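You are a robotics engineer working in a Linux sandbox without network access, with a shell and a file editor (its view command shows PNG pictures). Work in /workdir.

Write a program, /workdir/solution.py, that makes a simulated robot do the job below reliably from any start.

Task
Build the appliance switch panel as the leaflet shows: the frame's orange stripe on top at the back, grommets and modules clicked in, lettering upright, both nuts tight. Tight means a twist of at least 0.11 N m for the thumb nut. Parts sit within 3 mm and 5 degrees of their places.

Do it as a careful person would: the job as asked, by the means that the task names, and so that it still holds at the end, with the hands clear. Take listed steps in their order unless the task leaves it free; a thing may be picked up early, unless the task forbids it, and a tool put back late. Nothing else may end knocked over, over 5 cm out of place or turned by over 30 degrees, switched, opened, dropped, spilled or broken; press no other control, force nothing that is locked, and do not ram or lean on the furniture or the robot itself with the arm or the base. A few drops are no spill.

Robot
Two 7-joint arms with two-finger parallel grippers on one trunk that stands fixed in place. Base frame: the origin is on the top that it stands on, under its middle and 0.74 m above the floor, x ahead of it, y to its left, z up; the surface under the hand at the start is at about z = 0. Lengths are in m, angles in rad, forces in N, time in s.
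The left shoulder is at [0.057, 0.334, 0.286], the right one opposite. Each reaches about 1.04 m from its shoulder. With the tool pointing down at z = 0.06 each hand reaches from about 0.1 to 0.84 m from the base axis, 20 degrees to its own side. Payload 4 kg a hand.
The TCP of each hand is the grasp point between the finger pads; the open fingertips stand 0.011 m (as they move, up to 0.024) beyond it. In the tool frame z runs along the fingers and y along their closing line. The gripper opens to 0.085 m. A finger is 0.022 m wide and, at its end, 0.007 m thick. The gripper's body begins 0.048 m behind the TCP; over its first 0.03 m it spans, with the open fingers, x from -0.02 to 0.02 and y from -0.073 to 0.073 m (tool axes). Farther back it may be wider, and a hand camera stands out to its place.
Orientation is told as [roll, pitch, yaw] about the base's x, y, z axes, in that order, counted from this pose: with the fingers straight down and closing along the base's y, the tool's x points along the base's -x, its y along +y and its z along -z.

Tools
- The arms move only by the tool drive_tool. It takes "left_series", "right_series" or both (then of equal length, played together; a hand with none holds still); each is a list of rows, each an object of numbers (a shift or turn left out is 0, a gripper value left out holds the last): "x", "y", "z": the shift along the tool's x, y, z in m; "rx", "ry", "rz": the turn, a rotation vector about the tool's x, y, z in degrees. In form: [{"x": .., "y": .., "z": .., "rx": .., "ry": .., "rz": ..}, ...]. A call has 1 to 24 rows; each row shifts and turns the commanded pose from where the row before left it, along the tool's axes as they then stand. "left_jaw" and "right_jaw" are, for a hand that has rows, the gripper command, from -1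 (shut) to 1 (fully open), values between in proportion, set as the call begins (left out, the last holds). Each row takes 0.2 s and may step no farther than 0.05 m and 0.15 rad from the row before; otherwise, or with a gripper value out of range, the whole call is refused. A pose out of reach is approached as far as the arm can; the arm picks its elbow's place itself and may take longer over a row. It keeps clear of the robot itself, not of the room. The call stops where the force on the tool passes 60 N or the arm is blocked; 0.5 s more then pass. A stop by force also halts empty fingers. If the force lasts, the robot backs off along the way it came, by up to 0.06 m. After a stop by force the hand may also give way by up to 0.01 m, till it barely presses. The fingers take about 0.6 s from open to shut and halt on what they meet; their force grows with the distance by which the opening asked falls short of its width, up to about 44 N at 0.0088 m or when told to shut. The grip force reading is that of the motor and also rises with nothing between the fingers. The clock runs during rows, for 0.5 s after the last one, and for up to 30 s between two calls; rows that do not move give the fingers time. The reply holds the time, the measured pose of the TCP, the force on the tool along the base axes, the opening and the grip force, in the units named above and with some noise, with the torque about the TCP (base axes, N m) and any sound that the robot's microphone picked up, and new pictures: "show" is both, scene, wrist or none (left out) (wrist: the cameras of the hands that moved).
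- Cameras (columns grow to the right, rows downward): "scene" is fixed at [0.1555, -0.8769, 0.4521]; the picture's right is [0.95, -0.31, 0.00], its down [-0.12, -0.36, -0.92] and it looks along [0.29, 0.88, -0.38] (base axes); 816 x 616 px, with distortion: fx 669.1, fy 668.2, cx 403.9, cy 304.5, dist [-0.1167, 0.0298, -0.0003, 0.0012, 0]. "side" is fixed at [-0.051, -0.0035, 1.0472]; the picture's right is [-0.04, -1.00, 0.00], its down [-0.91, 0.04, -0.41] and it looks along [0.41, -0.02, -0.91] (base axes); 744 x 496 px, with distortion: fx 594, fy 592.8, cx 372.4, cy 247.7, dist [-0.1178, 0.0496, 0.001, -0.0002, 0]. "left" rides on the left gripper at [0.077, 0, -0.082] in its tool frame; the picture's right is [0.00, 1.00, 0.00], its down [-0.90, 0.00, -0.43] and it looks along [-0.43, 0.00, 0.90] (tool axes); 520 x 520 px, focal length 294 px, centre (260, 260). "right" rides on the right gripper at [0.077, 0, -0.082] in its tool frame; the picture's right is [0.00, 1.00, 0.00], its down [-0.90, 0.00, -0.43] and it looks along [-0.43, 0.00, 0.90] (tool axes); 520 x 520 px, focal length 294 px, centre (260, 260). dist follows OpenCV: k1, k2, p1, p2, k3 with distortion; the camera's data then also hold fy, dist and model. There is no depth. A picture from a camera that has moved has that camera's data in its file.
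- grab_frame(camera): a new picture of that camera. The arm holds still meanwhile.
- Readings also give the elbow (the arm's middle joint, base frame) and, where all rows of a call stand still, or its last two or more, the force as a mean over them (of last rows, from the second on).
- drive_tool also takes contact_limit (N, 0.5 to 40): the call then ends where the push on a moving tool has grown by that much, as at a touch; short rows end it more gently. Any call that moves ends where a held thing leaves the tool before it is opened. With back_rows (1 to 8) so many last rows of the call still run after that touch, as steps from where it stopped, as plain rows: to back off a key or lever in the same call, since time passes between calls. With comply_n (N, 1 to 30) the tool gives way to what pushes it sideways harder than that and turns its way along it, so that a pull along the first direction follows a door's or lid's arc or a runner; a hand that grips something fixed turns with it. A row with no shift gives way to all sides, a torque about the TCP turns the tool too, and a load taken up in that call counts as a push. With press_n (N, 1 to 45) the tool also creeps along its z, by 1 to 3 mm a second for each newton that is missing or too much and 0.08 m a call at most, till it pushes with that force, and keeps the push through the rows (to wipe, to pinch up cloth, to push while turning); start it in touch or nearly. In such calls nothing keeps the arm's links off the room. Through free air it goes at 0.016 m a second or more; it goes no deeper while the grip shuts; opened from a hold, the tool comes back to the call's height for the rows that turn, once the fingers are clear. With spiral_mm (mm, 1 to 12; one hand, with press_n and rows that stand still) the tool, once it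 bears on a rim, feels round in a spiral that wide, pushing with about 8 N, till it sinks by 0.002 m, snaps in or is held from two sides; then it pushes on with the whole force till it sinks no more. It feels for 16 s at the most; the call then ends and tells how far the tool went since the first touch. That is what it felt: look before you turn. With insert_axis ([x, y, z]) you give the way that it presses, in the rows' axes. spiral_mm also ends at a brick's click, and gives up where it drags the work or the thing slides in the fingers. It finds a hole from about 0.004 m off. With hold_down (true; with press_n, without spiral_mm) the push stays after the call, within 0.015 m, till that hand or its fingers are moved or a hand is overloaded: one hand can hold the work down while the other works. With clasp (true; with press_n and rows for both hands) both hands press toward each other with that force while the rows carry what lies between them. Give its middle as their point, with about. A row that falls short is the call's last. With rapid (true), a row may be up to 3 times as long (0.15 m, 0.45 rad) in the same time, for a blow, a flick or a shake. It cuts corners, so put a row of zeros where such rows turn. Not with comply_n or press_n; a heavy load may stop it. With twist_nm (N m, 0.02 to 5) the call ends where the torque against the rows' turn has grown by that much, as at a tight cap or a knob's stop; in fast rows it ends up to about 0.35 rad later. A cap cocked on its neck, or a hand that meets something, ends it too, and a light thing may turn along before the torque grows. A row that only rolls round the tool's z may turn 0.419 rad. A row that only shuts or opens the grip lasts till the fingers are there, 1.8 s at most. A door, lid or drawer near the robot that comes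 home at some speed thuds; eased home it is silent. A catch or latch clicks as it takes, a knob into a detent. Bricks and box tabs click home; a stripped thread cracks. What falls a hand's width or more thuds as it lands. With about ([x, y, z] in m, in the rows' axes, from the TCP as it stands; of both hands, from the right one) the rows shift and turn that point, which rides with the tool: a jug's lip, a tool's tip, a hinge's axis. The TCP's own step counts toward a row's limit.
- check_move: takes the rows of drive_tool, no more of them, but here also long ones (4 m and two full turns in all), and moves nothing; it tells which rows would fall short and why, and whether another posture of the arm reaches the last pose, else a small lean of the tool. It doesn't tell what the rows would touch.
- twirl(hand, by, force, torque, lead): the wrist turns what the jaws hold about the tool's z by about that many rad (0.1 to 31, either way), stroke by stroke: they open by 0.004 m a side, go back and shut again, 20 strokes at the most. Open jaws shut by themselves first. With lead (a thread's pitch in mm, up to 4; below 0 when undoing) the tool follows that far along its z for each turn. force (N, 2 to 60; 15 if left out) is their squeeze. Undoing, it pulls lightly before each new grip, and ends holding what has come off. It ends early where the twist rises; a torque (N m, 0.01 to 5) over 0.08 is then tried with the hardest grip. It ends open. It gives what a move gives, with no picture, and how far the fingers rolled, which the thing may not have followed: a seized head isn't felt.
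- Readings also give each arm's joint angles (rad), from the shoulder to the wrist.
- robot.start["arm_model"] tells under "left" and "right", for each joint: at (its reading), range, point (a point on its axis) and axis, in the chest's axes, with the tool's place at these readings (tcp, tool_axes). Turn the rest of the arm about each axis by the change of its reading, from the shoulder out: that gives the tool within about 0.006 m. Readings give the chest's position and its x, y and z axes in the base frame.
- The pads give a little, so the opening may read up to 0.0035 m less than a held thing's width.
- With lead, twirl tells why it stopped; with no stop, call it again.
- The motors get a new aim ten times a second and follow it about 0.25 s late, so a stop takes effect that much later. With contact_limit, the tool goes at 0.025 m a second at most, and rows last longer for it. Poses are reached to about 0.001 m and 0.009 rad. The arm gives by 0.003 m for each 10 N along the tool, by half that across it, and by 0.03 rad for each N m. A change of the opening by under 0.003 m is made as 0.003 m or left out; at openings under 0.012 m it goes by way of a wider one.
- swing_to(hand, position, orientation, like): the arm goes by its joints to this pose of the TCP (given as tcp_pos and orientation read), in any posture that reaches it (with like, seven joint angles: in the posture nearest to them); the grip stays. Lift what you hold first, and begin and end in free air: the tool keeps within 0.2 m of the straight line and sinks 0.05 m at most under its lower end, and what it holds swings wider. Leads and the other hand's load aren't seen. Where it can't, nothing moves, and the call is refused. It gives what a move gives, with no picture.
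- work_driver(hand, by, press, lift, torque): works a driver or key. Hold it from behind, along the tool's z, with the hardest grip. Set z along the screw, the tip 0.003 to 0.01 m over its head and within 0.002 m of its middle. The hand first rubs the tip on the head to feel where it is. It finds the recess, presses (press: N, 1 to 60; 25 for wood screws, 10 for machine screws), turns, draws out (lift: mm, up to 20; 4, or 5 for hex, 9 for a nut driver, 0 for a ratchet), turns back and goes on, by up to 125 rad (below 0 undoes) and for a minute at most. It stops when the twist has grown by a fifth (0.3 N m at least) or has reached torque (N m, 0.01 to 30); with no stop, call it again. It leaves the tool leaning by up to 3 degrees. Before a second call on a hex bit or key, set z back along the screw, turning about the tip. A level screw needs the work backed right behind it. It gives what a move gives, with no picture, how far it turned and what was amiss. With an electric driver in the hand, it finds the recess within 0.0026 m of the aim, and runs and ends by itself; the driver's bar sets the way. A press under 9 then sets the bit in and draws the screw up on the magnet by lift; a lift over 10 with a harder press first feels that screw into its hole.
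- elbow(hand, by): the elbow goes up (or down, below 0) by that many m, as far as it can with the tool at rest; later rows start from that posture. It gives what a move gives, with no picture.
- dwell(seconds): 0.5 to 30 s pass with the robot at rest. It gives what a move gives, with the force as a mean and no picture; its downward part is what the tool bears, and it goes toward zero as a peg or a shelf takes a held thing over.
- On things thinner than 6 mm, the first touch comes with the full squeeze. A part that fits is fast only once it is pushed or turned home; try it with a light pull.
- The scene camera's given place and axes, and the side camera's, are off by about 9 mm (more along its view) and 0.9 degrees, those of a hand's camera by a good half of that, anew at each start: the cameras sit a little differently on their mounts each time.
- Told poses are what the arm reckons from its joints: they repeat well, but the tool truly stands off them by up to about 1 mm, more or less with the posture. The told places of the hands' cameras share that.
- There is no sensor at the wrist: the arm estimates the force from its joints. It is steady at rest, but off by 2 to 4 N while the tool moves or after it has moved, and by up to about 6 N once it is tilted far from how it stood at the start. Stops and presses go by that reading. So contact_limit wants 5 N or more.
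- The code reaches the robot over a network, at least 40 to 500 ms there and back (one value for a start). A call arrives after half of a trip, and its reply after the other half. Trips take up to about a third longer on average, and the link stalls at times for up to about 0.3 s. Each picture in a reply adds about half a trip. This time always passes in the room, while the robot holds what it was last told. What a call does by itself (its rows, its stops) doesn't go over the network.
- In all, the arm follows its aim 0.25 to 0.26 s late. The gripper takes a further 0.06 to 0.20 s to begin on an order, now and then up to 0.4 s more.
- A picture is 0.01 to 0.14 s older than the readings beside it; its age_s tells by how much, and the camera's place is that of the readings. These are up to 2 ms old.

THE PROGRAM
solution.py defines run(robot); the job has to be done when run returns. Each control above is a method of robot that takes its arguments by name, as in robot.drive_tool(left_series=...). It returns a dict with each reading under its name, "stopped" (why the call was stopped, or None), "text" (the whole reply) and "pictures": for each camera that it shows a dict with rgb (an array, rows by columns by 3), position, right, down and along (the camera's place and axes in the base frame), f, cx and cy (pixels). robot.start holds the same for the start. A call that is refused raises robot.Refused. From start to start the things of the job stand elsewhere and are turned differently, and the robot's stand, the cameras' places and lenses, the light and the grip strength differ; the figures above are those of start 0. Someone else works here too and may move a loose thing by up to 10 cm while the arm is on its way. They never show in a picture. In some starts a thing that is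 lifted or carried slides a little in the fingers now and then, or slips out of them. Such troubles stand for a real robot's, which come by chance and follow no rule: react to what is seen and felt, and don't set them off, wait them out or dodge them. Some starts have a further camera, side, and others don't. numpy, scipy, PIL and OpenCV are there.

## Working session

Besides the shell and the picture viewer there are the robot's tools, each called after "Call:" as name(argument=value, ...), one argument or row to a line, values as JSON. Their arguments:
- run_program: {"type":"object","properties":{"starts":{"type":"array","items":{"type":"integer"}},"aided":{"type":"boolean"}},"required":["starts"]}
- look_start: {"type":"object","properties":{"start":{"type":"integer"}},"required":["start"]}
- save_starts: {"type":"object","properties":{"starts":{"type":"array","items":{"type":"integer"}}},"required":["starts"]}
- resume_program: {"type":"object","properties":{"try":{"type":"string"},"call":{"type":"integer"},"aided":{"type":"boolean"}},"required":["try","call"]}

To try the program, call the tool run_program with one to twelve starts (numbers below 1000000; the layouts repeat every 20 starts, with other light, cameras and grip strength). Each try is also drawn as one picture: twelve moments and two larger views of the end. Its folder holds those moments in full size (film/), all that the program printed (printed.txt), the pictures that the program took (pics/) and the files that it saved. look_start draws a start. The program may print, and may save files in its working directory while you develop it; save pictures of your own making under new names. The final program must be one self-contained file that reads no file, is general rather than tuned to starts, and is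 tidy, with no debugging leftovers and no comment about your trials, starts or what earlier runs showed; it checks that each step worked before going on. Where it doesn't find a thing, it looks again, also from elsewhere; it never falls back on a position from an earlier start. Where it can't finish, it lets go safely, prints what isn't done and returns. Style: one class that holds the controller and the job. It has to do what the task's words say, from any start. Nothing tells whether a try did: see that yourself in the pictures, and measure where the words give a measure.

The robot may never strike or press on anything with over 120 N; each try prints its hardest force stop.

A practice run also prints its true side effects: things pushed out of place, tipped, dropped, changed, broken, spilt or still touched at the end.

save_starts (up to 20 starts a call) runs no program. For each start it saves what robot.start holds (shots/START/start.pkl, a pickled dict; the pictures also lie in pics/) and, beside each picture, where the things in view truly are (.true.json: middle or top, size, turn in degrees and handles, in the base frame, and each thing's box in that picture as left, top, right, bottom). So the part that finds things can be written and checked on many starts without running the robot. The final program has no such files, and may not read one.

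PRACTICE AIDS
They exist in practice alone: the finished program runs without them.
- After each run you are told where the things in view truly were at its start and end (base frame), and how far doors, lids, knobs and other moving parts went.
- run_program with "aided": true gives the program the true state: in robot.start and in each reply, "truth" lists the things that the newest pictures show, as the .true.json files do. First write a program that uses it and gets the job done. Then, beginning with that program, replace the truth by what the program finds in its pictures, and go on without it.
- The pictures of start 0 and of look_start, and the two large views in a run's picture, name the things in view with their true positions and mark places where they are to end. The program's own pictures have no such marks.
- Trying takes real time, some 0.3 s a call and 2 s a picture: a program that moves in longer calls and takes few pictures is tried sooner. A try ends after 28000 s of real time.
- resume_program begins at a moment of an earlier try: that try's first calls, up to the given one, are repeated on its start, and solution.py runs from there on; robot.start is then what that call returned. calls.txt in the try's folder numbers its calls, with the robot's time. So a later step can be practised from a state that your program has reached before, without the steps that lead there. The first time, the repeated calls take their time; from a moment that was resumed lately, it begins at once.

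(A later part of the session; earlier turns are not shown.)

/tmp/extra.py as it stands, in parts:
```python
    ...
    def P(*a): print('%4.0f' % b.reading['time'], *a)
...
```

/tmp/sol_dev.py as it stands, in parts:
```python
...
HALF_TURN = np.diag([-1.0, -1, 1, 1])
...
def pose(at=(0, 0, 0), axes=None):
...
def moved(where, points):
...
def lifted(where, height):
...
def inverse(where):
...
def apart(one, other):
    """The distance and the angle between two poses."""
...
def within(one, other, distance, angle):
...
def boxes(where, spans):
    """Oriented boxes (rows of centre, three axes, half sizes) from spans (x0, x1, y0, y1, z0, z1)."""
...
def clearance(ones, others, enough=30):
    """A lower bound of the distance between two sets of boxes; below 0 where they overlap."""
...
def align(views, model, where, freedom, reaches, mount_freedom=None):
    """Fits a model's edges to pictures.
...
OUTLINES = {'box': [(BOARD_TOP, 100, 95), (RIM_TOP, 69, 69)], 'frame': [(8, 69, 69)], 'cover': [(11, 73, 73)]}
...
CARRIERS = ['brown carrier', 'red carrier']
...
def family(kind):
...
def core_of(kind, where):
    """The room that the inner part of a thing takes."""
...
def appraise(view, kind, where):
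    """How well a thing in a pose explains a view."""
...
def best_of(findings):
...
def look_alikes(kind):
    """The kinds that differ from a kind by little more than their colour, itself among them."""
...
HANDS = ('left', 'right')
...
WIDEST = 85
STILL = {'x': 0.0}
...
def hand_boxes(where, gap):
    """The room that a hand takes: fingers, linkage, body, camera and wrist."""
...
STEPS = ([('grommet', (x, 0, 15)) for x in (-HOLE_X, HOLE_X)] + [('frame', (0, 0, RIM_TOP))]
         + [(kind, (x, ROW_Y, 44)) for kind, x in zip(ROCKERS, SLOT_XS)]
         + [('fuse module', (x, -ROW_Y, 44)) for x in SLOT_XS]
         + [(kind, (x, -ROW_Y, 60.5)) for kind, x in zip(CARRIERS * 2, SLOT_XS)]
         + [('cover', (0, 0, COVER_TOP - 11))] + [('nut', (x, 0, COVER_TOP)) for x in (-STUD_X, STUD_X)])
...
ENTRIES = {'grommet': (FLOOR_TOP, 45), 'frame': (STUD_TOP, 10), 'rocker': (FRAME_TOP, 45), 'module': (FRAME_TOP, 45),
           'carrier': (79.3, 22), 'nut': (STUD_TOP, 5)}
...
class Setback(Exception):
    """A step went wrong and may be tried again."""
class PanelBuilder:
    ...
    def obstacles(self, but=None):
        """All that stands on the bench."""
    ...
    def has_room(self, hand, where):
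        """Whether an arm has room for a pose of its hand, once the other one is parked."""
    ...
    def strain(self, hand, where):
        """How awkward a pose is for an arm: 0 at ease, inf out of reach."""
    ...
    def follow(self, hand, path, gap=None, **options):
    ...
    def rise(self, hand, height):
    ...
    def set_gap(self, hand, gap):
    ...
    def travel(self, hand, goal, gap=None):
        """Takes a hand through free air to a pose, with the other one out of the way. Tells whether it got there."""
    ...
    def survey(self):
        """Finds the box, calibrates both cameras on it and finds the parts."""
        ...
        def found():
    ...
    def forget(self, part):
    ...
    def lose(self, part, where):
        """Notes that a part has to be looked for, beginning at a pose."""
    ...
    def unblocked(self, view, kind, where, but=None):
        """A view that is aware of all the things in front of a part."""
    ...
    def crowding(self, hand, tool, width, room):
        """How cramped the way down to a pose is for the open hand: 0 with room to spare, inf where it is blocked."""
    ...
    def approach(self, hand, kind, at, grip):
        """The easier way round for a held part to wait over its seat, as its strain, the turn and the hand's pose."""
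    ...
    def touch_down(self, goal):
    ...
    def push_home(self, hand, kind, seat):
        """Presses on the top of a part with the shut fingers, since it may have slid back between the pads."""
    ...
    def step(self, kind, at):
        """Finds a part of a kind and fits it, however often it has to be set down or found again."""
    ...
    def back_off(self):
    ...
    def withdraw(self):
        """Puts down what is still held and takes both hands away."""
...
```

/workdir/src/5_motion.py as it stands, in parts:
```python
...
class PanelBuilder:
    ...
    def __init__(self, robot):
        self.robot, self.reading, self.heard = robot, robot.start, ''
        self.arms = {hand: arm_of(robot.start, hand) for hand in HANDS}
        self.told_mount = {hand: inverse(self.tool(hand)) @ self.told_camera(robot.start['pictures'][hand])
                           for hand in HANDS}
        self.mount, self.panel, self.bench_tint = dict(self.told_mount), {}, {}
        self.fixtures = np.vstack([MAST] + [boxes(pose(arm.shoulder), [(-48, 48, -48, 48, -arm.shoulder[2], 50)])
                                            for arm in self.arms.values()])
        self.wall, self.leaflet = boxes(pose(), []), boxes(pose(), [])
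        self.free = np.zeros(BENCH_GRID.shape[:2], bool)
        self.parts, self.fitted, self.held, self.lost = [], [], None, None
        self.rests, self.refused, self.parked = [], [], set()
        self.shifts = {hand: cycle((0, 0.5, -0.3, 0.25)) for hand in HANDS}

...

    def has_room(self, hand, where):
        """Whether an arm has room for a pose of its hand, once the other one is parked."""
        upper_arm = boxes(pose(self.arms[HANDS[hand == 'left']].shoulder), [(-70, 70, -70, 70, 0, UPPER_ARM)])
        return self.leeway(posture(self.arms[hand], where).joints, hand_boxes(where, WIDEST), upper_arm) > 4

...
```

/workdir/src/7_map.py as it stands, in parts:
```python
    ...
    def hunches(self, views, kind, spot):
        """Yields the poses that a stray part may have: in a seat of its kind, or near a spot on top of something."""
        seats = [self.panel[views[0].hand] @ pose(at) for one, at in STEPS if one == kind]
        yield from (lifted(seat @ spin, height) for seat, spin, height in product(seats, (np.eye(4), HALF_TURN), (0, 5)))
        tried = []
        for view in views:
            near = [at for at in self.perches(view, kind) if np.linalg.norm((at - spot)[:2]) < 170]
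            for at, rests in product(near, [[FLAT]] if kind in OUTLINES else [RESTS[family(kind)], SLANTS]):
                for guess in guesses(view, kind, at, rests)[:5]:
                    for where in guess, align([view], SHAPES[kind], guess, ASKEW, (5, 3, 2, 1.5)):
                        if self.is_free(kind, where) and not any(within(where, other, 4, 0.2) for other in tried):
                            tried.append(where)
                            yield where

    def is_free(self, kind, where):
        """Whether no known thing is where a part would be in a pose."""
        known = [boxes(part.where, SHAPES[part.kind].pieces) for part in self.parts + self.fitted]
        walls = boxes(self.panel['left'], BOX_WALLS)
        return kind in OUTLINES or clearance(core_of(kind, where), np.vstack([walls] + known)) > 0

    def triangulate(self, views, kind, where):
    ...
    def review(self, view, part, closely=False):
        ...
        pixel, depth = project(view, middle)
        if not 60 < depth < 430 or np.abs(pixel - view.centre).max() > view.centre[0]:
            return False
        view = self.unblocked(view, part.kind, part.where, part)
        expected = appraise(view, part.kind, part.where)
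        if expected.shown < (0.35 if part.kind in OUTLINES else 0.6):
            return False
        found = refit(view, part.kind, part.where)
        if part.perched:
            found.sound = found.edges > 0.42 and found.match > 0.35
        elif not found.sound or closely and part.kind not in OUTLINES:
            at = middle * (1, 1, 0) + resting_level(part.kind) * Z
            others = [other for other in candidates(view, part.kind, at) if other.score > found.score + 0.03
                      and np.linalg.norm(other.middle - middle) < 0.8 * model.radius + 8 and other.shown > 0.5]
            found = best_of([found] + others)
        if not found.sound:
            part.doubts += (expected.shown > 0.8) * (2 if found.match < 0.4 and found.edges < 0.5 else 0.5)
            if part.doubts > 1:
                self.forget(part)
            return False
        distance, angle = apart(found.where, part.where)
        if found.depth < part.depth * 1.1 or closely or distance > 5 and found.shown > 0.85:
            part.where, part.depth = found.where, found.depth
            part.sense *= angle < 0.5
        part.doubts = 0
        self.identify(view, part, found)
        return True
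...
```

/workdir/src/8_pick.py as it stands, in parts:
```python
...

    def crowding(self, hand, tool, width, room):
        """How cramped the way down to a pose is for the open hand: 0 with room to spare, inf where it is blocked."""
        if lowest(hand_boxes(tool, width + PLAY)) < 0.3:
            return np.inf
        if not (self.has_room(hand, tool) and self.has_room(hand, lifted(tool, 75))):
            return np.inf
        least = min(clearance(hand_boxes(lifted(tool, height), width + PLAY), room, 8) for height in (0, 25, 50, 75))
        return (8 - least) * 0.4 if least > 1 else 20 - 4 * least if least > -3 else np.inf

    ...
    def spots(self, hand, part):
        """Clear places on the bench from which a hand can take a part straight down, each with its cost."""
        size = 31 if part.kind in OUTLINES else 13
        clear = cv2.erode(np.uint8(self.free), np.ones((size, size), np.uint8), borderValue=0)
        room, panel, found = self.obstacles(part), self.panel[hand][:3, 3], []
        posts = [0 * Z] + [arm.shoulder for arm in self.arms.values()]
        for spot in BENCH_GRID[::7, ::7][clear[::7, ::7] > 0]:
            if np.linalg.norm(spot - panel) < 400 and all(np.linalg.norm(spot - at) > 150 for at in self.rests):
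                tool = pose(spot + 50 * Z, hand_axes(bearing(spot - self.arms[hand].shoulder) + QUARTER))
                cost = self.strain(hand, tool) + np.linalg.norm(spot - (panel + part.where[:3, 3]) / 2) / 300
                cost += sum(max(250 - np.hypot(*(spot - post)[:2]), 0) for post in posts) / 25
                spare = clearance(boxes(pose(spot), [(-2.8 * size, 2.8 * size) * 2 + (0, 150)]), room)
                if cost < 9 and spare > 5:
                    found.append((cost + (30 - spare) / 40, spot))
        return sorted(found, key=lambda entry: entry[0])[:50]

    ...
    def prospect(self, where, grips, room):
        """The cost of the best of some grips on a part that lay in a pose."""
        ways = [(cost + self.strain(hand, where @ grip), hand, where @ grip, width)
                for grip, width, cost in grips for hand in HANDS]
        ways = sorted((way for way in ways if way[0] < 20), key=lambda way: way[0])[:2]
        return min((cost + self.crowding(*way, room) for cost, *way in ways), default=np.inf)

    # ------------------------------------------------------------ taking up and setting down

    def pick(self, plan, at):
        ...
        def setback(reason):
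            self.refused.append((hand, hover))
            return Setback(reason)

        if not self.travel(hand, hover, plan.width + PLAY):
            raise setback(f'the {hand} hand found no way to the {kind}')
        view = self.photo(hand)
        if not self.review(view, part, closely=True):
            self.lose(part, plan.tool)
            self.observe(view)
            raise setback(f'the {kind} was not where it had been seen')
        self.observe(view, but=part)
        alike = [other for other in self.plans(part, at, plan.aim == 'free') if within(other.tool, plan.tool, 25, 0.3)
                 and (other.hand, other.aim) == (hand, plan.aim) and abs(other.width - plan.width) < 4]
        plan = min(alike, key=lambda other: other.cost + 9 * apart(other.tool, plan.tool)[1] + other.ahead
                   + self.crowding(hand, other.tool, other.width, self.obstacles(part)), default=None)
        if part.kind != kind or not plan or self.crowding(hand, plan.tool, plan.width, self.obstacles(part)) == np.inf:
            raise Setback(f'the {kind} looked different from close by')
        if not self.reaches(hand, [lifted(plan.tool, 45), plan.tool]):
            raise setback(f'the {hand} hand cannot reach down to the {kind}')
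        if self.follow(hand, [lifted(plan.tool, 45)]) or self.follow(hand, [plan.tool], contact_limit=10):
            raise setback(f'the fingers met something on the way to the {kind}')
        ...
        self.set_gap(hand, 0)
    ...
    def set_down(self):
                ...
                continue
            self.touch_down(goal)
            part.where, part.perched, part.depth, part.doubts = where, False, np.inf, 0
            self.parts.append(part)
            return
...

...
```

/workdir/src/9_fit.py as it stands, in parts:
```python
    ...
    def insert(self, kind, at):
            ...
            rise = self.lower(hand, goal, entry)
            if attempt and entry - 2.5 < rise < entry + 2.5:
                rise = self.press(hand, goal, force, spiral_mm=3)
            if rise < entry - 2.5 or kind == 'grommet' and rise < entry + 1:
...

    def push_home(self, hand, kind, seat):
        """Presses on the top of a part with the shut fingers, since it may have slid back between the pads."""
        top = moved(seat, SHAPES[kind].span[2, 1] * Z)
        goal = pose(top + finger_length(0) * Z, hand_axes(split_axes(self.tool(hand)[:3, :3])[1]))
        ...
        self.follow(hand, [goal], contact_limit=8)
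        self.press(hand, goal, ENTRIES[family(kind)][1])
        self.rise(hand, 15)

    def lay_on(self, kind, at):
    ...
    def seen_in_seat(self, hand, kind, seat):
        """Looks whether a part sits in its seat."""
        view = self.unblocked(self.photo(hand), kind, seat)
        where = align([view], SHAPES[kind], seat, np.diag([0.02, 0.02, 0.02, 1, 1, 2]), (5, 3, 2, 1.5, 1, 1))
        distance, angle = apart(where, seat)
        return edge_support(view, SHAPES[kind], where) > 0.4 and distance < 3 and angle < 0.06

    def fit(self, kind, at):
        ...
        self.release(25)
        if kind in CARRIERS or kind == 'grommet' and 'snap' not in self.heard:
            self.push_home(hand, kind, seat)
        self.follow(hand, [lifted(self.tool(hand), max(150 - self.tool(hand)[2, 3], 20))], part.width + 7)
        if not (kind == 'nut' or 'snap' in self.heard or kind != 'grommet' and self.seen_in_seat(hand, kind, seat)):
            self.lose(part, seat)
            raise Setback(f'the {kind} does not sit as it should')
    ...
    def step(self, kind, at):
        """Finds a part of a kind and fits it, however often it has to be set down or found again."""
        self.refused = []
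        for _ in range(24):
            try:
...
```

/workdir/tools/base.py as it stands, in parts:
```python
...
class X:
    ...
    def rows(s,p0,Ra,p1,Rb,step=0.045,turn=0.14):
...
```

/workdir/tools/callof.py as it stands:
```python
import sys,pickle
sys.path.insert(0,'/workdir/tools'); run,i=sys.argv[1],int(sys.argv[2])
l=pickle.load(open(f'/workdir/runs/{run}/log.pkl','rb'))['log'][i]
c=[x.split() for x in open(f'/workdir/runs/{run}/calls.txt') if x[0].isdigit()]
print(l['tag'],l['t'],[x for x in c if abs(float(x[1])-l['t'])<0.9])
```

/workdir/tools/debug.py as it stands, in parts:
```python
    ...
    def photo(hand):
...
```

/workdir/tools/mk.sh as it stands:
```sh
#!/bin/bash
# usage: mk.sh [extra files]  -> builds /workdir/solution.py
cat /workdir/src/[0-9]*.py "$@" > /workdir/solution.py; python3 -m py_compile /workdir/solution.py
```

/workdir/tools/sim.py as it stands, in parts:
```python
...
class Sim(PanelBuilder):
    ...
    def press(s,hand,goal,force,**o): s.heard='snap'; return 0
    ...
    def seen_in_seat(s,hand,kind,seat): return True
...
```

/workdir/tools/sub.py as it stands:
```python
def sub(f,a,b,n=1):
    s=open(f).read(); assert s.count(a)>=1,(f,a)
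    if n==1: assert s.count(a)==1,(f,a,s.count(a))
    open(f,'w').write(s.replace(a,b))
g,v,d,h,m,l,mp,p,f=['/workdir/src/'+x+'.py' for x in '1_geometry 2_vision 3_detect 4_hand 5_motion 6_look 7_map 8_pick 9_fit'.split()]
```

```bash
cd /workdir; export OMP_NUM_THREADS=1; python3 - <<'E'
exec(open('/workdir/tools/sub.py').read())
# carriers: touch and colour
sub(f,'''        """Presses on the top of a part with the shut fingers, since it may have slid back between the pads."""
''','''        """Presses on a part with the shut fingers, in case it slid back in the grip. Gives how high it then stands."""
''')
sub(f,'''        self.press(hand, goal, ENTRIES[family(kind)][1])
        self.rise(hand, 15)
''','''        rise = self.press(hand, goal, ENTRIES[family(kind)][1])
        self.rise(hand, 15)
        return rise
''')
sub(f,'''        view = self.unblocked(self.photo(hand), kind, seat)
        where = align(''','''        view = self.unblocked(self.photo(hand), kind, seat)
        if kind in CARRIERS:
            return appraise(view, kind, seat).match > 0.35
        where = align(''')
sub(f,'''        if kind in CARRIERS or kind == 'grommet' and 'snap' not in self.heard:
            self.push_home(hand, kind, seat)
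        self.follow(hand, [lifted(self.tool(hand), max(150 - self.tool(hand)[2, 3], 20))], part.width + 7)
        if not (kind == 'nut' or 'snap' in self.heard or kind != 'grommet' and self.seen_in_seat(hand, kind, seat)):
''','''        home = kind != 'grommet'
        if kind in CARRIERS or kind == 'grommet' and 'snap' not in self.heard:
            home &= -4 < self.push_home(hand, kind, seat) < 1.5
        self.follow(hand, [lifted(self.tool(hand), max(150 - self.tool(hand)[2, 3], 20))], part.width + 7)
        if not (kind == 'nut' or 'snap' in self.heard or home and self.seen_in_seat(hand, kind, seat)):
''')
sub(f,'''            if attempt and entry - 2.5 < rise < entry + 2.5:
''','''            if attempt and entry - (7 if kind in CARRIERS else 2.5) < rise < entry + 2.5:
''')
# seats are free places
sub(mp,'''        seats = [self.panel[views[0].hand] @ pose(at) for one, at in STEPS if one == kind]
        yield from (lifted(seat @ spin, height) for seat, spin, height in product(seats, (np.eye(4), HALF_TURN), (0, 5)))
''','''        yield from (lifted(seat, height) for seat in self.open_seats(kind) for height in (0, 5))
''')
sub(mp,'''    def is_free(self, kind, where):
        """Whether no known thing is where a part would be in a pose."""
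''','''    def open_seats(self, kind):
        """The poses that a part has in the seats of its sort that are still open, either way round."""
        seats = [self.panel['left'] @ pose(at) for one, at in STEPS[len(self.fitted):] if one in look_alikes(kind)]
        return [seat @ spin for seat in seats for spin in (np.eye(4), HALF_TURN)]

    def is_free(self, kind, where):
        """Whether no known thing is where a part would be in a pose."""
        if kind in OUTLINES or any(within(where, seat, 10, 0.2) for seat in self.open_seats(kind)):
            return True
''')
sub(mp,'''        return kind in OUTLINES or clearance(core_of(kind, where), np.vstack([walls] + known)) > 0
''','''        return clearance(core_of(kind, where), np.vstack([walls] + known)) > 0
''')
# lenient confirmation from close by
sub(mp,'''            found = best_of([found] + others)
        if not found.sound:
''','''            found = best_of([found] + others)
            # A faint outline will do for a part that is seen from close by where it was expected.
            found.sound |= closely and found.match > 0.65 and found.merit > 0.3 and within(found.where, part.where, 5, 0.2)
        if not found.sound:
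''')
sub(p,'''            if part.perched:
                self.lose(part, plan.tool)
            raise Setback(f'the fingers did not close''','''            self.lose(part, plan.tool)
            raise Setback(f'the fingers did not close''')
# margins and variety
sub(m,'''    def has_room(self, hand, where):
''','''    def has_room(self, hand, where, spare=4):
''')
sub(m,"hand_boxes(where, WIDEST), upper_arm) > 4","hand_boxes(where, WIDEST), upper_arm) > spare")
sub(p,'''    def crowding(self, hand, tool, width, room):''','''    def crowding(self, hand, tool, width, room, spare=4):''')
sub(p,'''        if not (self.has_room(hand, tool) and self.has_room(hand, lifted(tool, 75))):''','''        if not (self.has_room(hand, tool, spare) and self.has_room(hand, lifted(tool, 75), spare)):''')
sub(p,'''        ways = [(cost + self.strain(hand, where @ grip), hand, where @ grip, width)
                for grip, width, cost in grips for hand in HANDS]
        ways = sorted((way for way in ways if way[0] < 20), key=lambda way: way[0])[:2]
        return min((cost + self.crowding(*way, room) for cost, *way in ways), default=np.inf)
''','''        ways = [(cost + self.strain(hand, where @ grip), hand, where @ grip, width)
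                for grip, width, cost in grips for hand in HANDS]
        ways = sorted((way for way in ways if way[0] < 20), key=lambda way: way[0])[:2]
        return min((cost + self.strain(hand, lifted(tool, 75)) + self.crowding(hand, tool, width, room, spare=16)
                    for cost, hand, tool, width in ways), default=np.inf)
''')
sub(p,'''        plan = min(alike, key=lambda other: other.cost + 9 * apart(other.tool, plan.tool)[1] + other.ahead
                   + self.crowding(hand, other.tool, other.width, self.obstacles(part)), default=None)
        if part.kind != kind or not plan or self.crowding(hand, plan.tool, plan.width, self.obstacles(part)) == np.inf:
''','''        for other in alike:
            other.cost += other.ahead + 9 * apart(other.tool, plan.tool)[1]
            other.cost += self.crowding(hand, other.tool, other.width, self.obstacles(part), spare=0)
        plan = min(alike, key=lambda other: other.cost, default=None)
        if part.kind != kind or not plan or plan.cost == np.inf:
''')
sub(p,'''                spare = clearance(boxes(pose(spot), [(-2.8''','''                cost += sum(np.linalg.norm(spot - at) < 60 for at in self.landings)
                spare = clearance(boxes(pose(spot), [(-2.8''')
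sub(p,'''            self.touch_down(goal)
            part.where, part.perched''','''            self.touch_down(goal)
            self.landings.append(where[:3, 3])
            part.where, part.perched''')
sub(m,"self.rests, self.refused, self.parked = [], [], set()","self.rests, self.refused, self.landings, self.parked = [], [], [], set()")
sub(f,'''        self.refused = []
        for _ in range(24):''','''        self.refused, self.landings = [], []
        for _ in range(24):''')
E
tools/mk.sh tools/debug.py; python3 tools/hunts2.py 025_start17:69 025_start9:76 025_start23:65; (python3 tools/sim.py 0.3 0 025_start19 025_start9 025_start13 2>&1 | grep -v "cannot be fitted")
```

```text
025_start17 69 red carrier 0.61 [335.  24.  75.] tilt 1 truth {} cpu 59
025_start9 76 brown carrier 0.53 [274. -83.  78.] tilt 4 truth {} cpu 41
025_start23 65 red carrier 0.66 [284.  23.  78.] tilt 0 truth {} cpu 66
== 025_start19 18 parts
  200 surveyed
  755 no route right [284. 193.  94.] [ 0.33  0.12 -0.94] [ 1.7  0.8 -0.2  1.7  0.8  0.7  1.3] [ 45. 206.  34.] arm@5/18 arm@5/61
  755 no route right [284. 195.  94.] [ 0.35 -0.   -0.94] [ 1.7  0.8 -0.2  1.7  0.8  0.7  1.3] [ 45. 206.  34.] arm@5/18 arm@5/63
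  755 no route right [284. 228.  94.] [ 0.33  0.12 -0.94] [ 1.7  0.8 -0.2  1.7  0.8  0.7  1.3] [ 45. 206.  34.] arm@5/19 arm@5/61
  755 no route right [319. 193.  94.] [ 0.33  0.12 -0.94] [ 1.7  0.8 -0.2  1.7  0.8  0.7  1.3] [ 45. 206.  34.] arm@5/19 arm@5/61
  755 no route right [319. 228.  94.] [ 0.33  0.12 -0.94] [ 1.7  0.8 -0.2  1.7  0.8  0.7  1.3] [ 45. 206.  34.] arm@5/19 arm@5/61
  755 no route right [290. 195.  98.] [ 0.  0. -1.] [ 1.7  0.8 -0.2  1.7  0.8  0.7  1.3] [ 45. 206.  34.] arm@5/18 arm@5/59
  755 no route right [290. 195.  98.] [ 0.  0. -1.] [ 1.7  0.8 -0.2  1.7  0.8  0.7  1.3] [ 45. 206.  34.] arm@5/44 q7@11/19
The panel is built.
   fitted 18 t 879 picks 30 {'calls': 389, 'rows': 1735, 'elbow': 0, 'swing': 36, 'short': 0} cpu 19
== 025_start9 18 parts
  207 surveyed
The panel is built.
   fitted 18 t 1120 picks 35 {'calls': 460, 'rows': 2344, 'elbow': 0, 'swing': 51, 'short': 0} cpu 20
== 025_start13 18 parts
  156 surveyed
The panel is built.
   fitted 18 t 892 picks 34 {'calls': 410, 'rows': 1861, 'elbow': 0, 'swing': 20, 'short': 0} cpu 16
```

```bash
cd /workdir; grep -h "slipped" runs/01[0-8]*/dbg.txt runs/025*/dbg.txt 2>/dev/null | sort | uniq -c; for d in runs/01[0-8]* runs/025*; do c=$(grep -c slipped $d/dbg.txt 2>/dev/null); [ "$c" != "0" ] && [ -n "$c" ] && echo -n "$(basename $d):$c  "; done; echo; ls -d runs/01[0-8]* runs/025* | wc -l; python3 tools/callof.py 018_start6 20
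```

```text
      1 Trying again, since the black rocker slipped out of the fingers.
      1 Trying again, since the blue rocker slipped out of the fingers.
      1 Trying again, since the brown carrier slipped out of the fingers.
      1 Trying again, since the cover slipped out of the fingers.
      6 Trying again, since the fuse module slipped out of the fingers.
      1 Trying again, since the green rocker slipped out of the fingers.
      2 Trying again, since the grommet slipped out of the fingers.
      1 Trying again, since the nut slipped out of the fingers.
      1 Trying again, since the yellow rocker slipped out of the fingers.
      1 the green rocker slipped out of the fingers; trying again
      1 the red carrier slipped out of the fingers; trying again
014_start9:2  016_start2:2  018_start2:1  018_start4:1  018_start5:3  018_start8:1  025_start13:1  025_start17:2  025_start2:2  025_start5:2  
45
seen_in_seat 206.2 [['110', '205.4', 's', 'drive_tool'], ['111', '206.2', 's', 'drive_tool'], ['112', '206.4', 's', 'check_move']]
```

```bash
cd /workdir; export OMP_NUM_THREADS=1; cat > tools/drops.py <<'E'

def EXPERIMENT(b, P):
    rng = np.random.default_rng(int(1e4 * abs(b.reading['left_tcp_pos'][0]) + b.robot.start['pictures']['left']['rgb'].sum() % 1000))
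    CH = globals().get('CHANCE') or {'grommet': 0.6, 'frame': 0.8, 'rocker': 0.25, 'module': 0.25, 'carrier': 0.4, 'cover': 0.8, 'nut': 0.6}
    mode = [None]; ta, pl = b.take_aim, b.play
    def drop(hand, rows, how):
        part = b.held; b.held = None; mode[0] = None
        pl(hand, rows, part.width + 8)
        P('DROP', how, part.kind, 'at', moved(inverse(b.panel[hand]), b.tool(hand)[:3, 3]).round())
        b.lose(part, b.tool(hand)); raise Setback('dropped')
    def take_aim(kind, at):
        if mode[0] == 'panel':
            part = b.held; hand = part.hand
            waiting = b.approach(hand, kind, at, part.grip)[2]
            off = rng.normal(0, 30 if kind not in OUTLINES else 20, 3) * (1, 1, 0) * (rng.random() > 0.25) + Z * rng.uniform(0, 15)
            if b.travel(hand, pose(off) @ waiting): drop(hand, [STILL] * 3, 'panel')
        return ta(kind, at)
    def play(hand, rows, gap=None, **o):
        if mode[0] == 'route' and b.held and b.held.hand == hand and not o and gap is None and len(rows) > 5 and b.tool(hand)[2, 3] < 90:
            k = rng.integers(1, len(rows) - 1); pl(hand, rows[:k]); drop(hand, rows[k:k + 2], 'route')
        return pl(hand, rows, gap, **o)
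    b.take_aim, b.play = take_aim, play
    b.survey()
    for kind, at in STEPS[len(b.fitted):]:
        mode[0] = rng.choice(['panel', 'route']) if rng.random() < CH[family(kind)] else None
        try: b.step(kind, at)
        except RuntimeError as e:
            P('FAIL', e)
            if kind in ('frame', 'fuse module', 'cover'): break
            if b.held: b.set_gap(b.held.hand, 60); b.held = None
            for q in b.parts:
                if q.kind == kind and q.perched: b.forget(q)
            b.lost = None; b.fitted.append(Record(kind=kind, where=pose((0, 0, -300)))); b.back_off()
    b.withdraw()
E
cat tools/debug.py tools/drops.py > /tmp/extra.py; tools/mk.sh /tmp/extra.py
```

```text
(no output)
```

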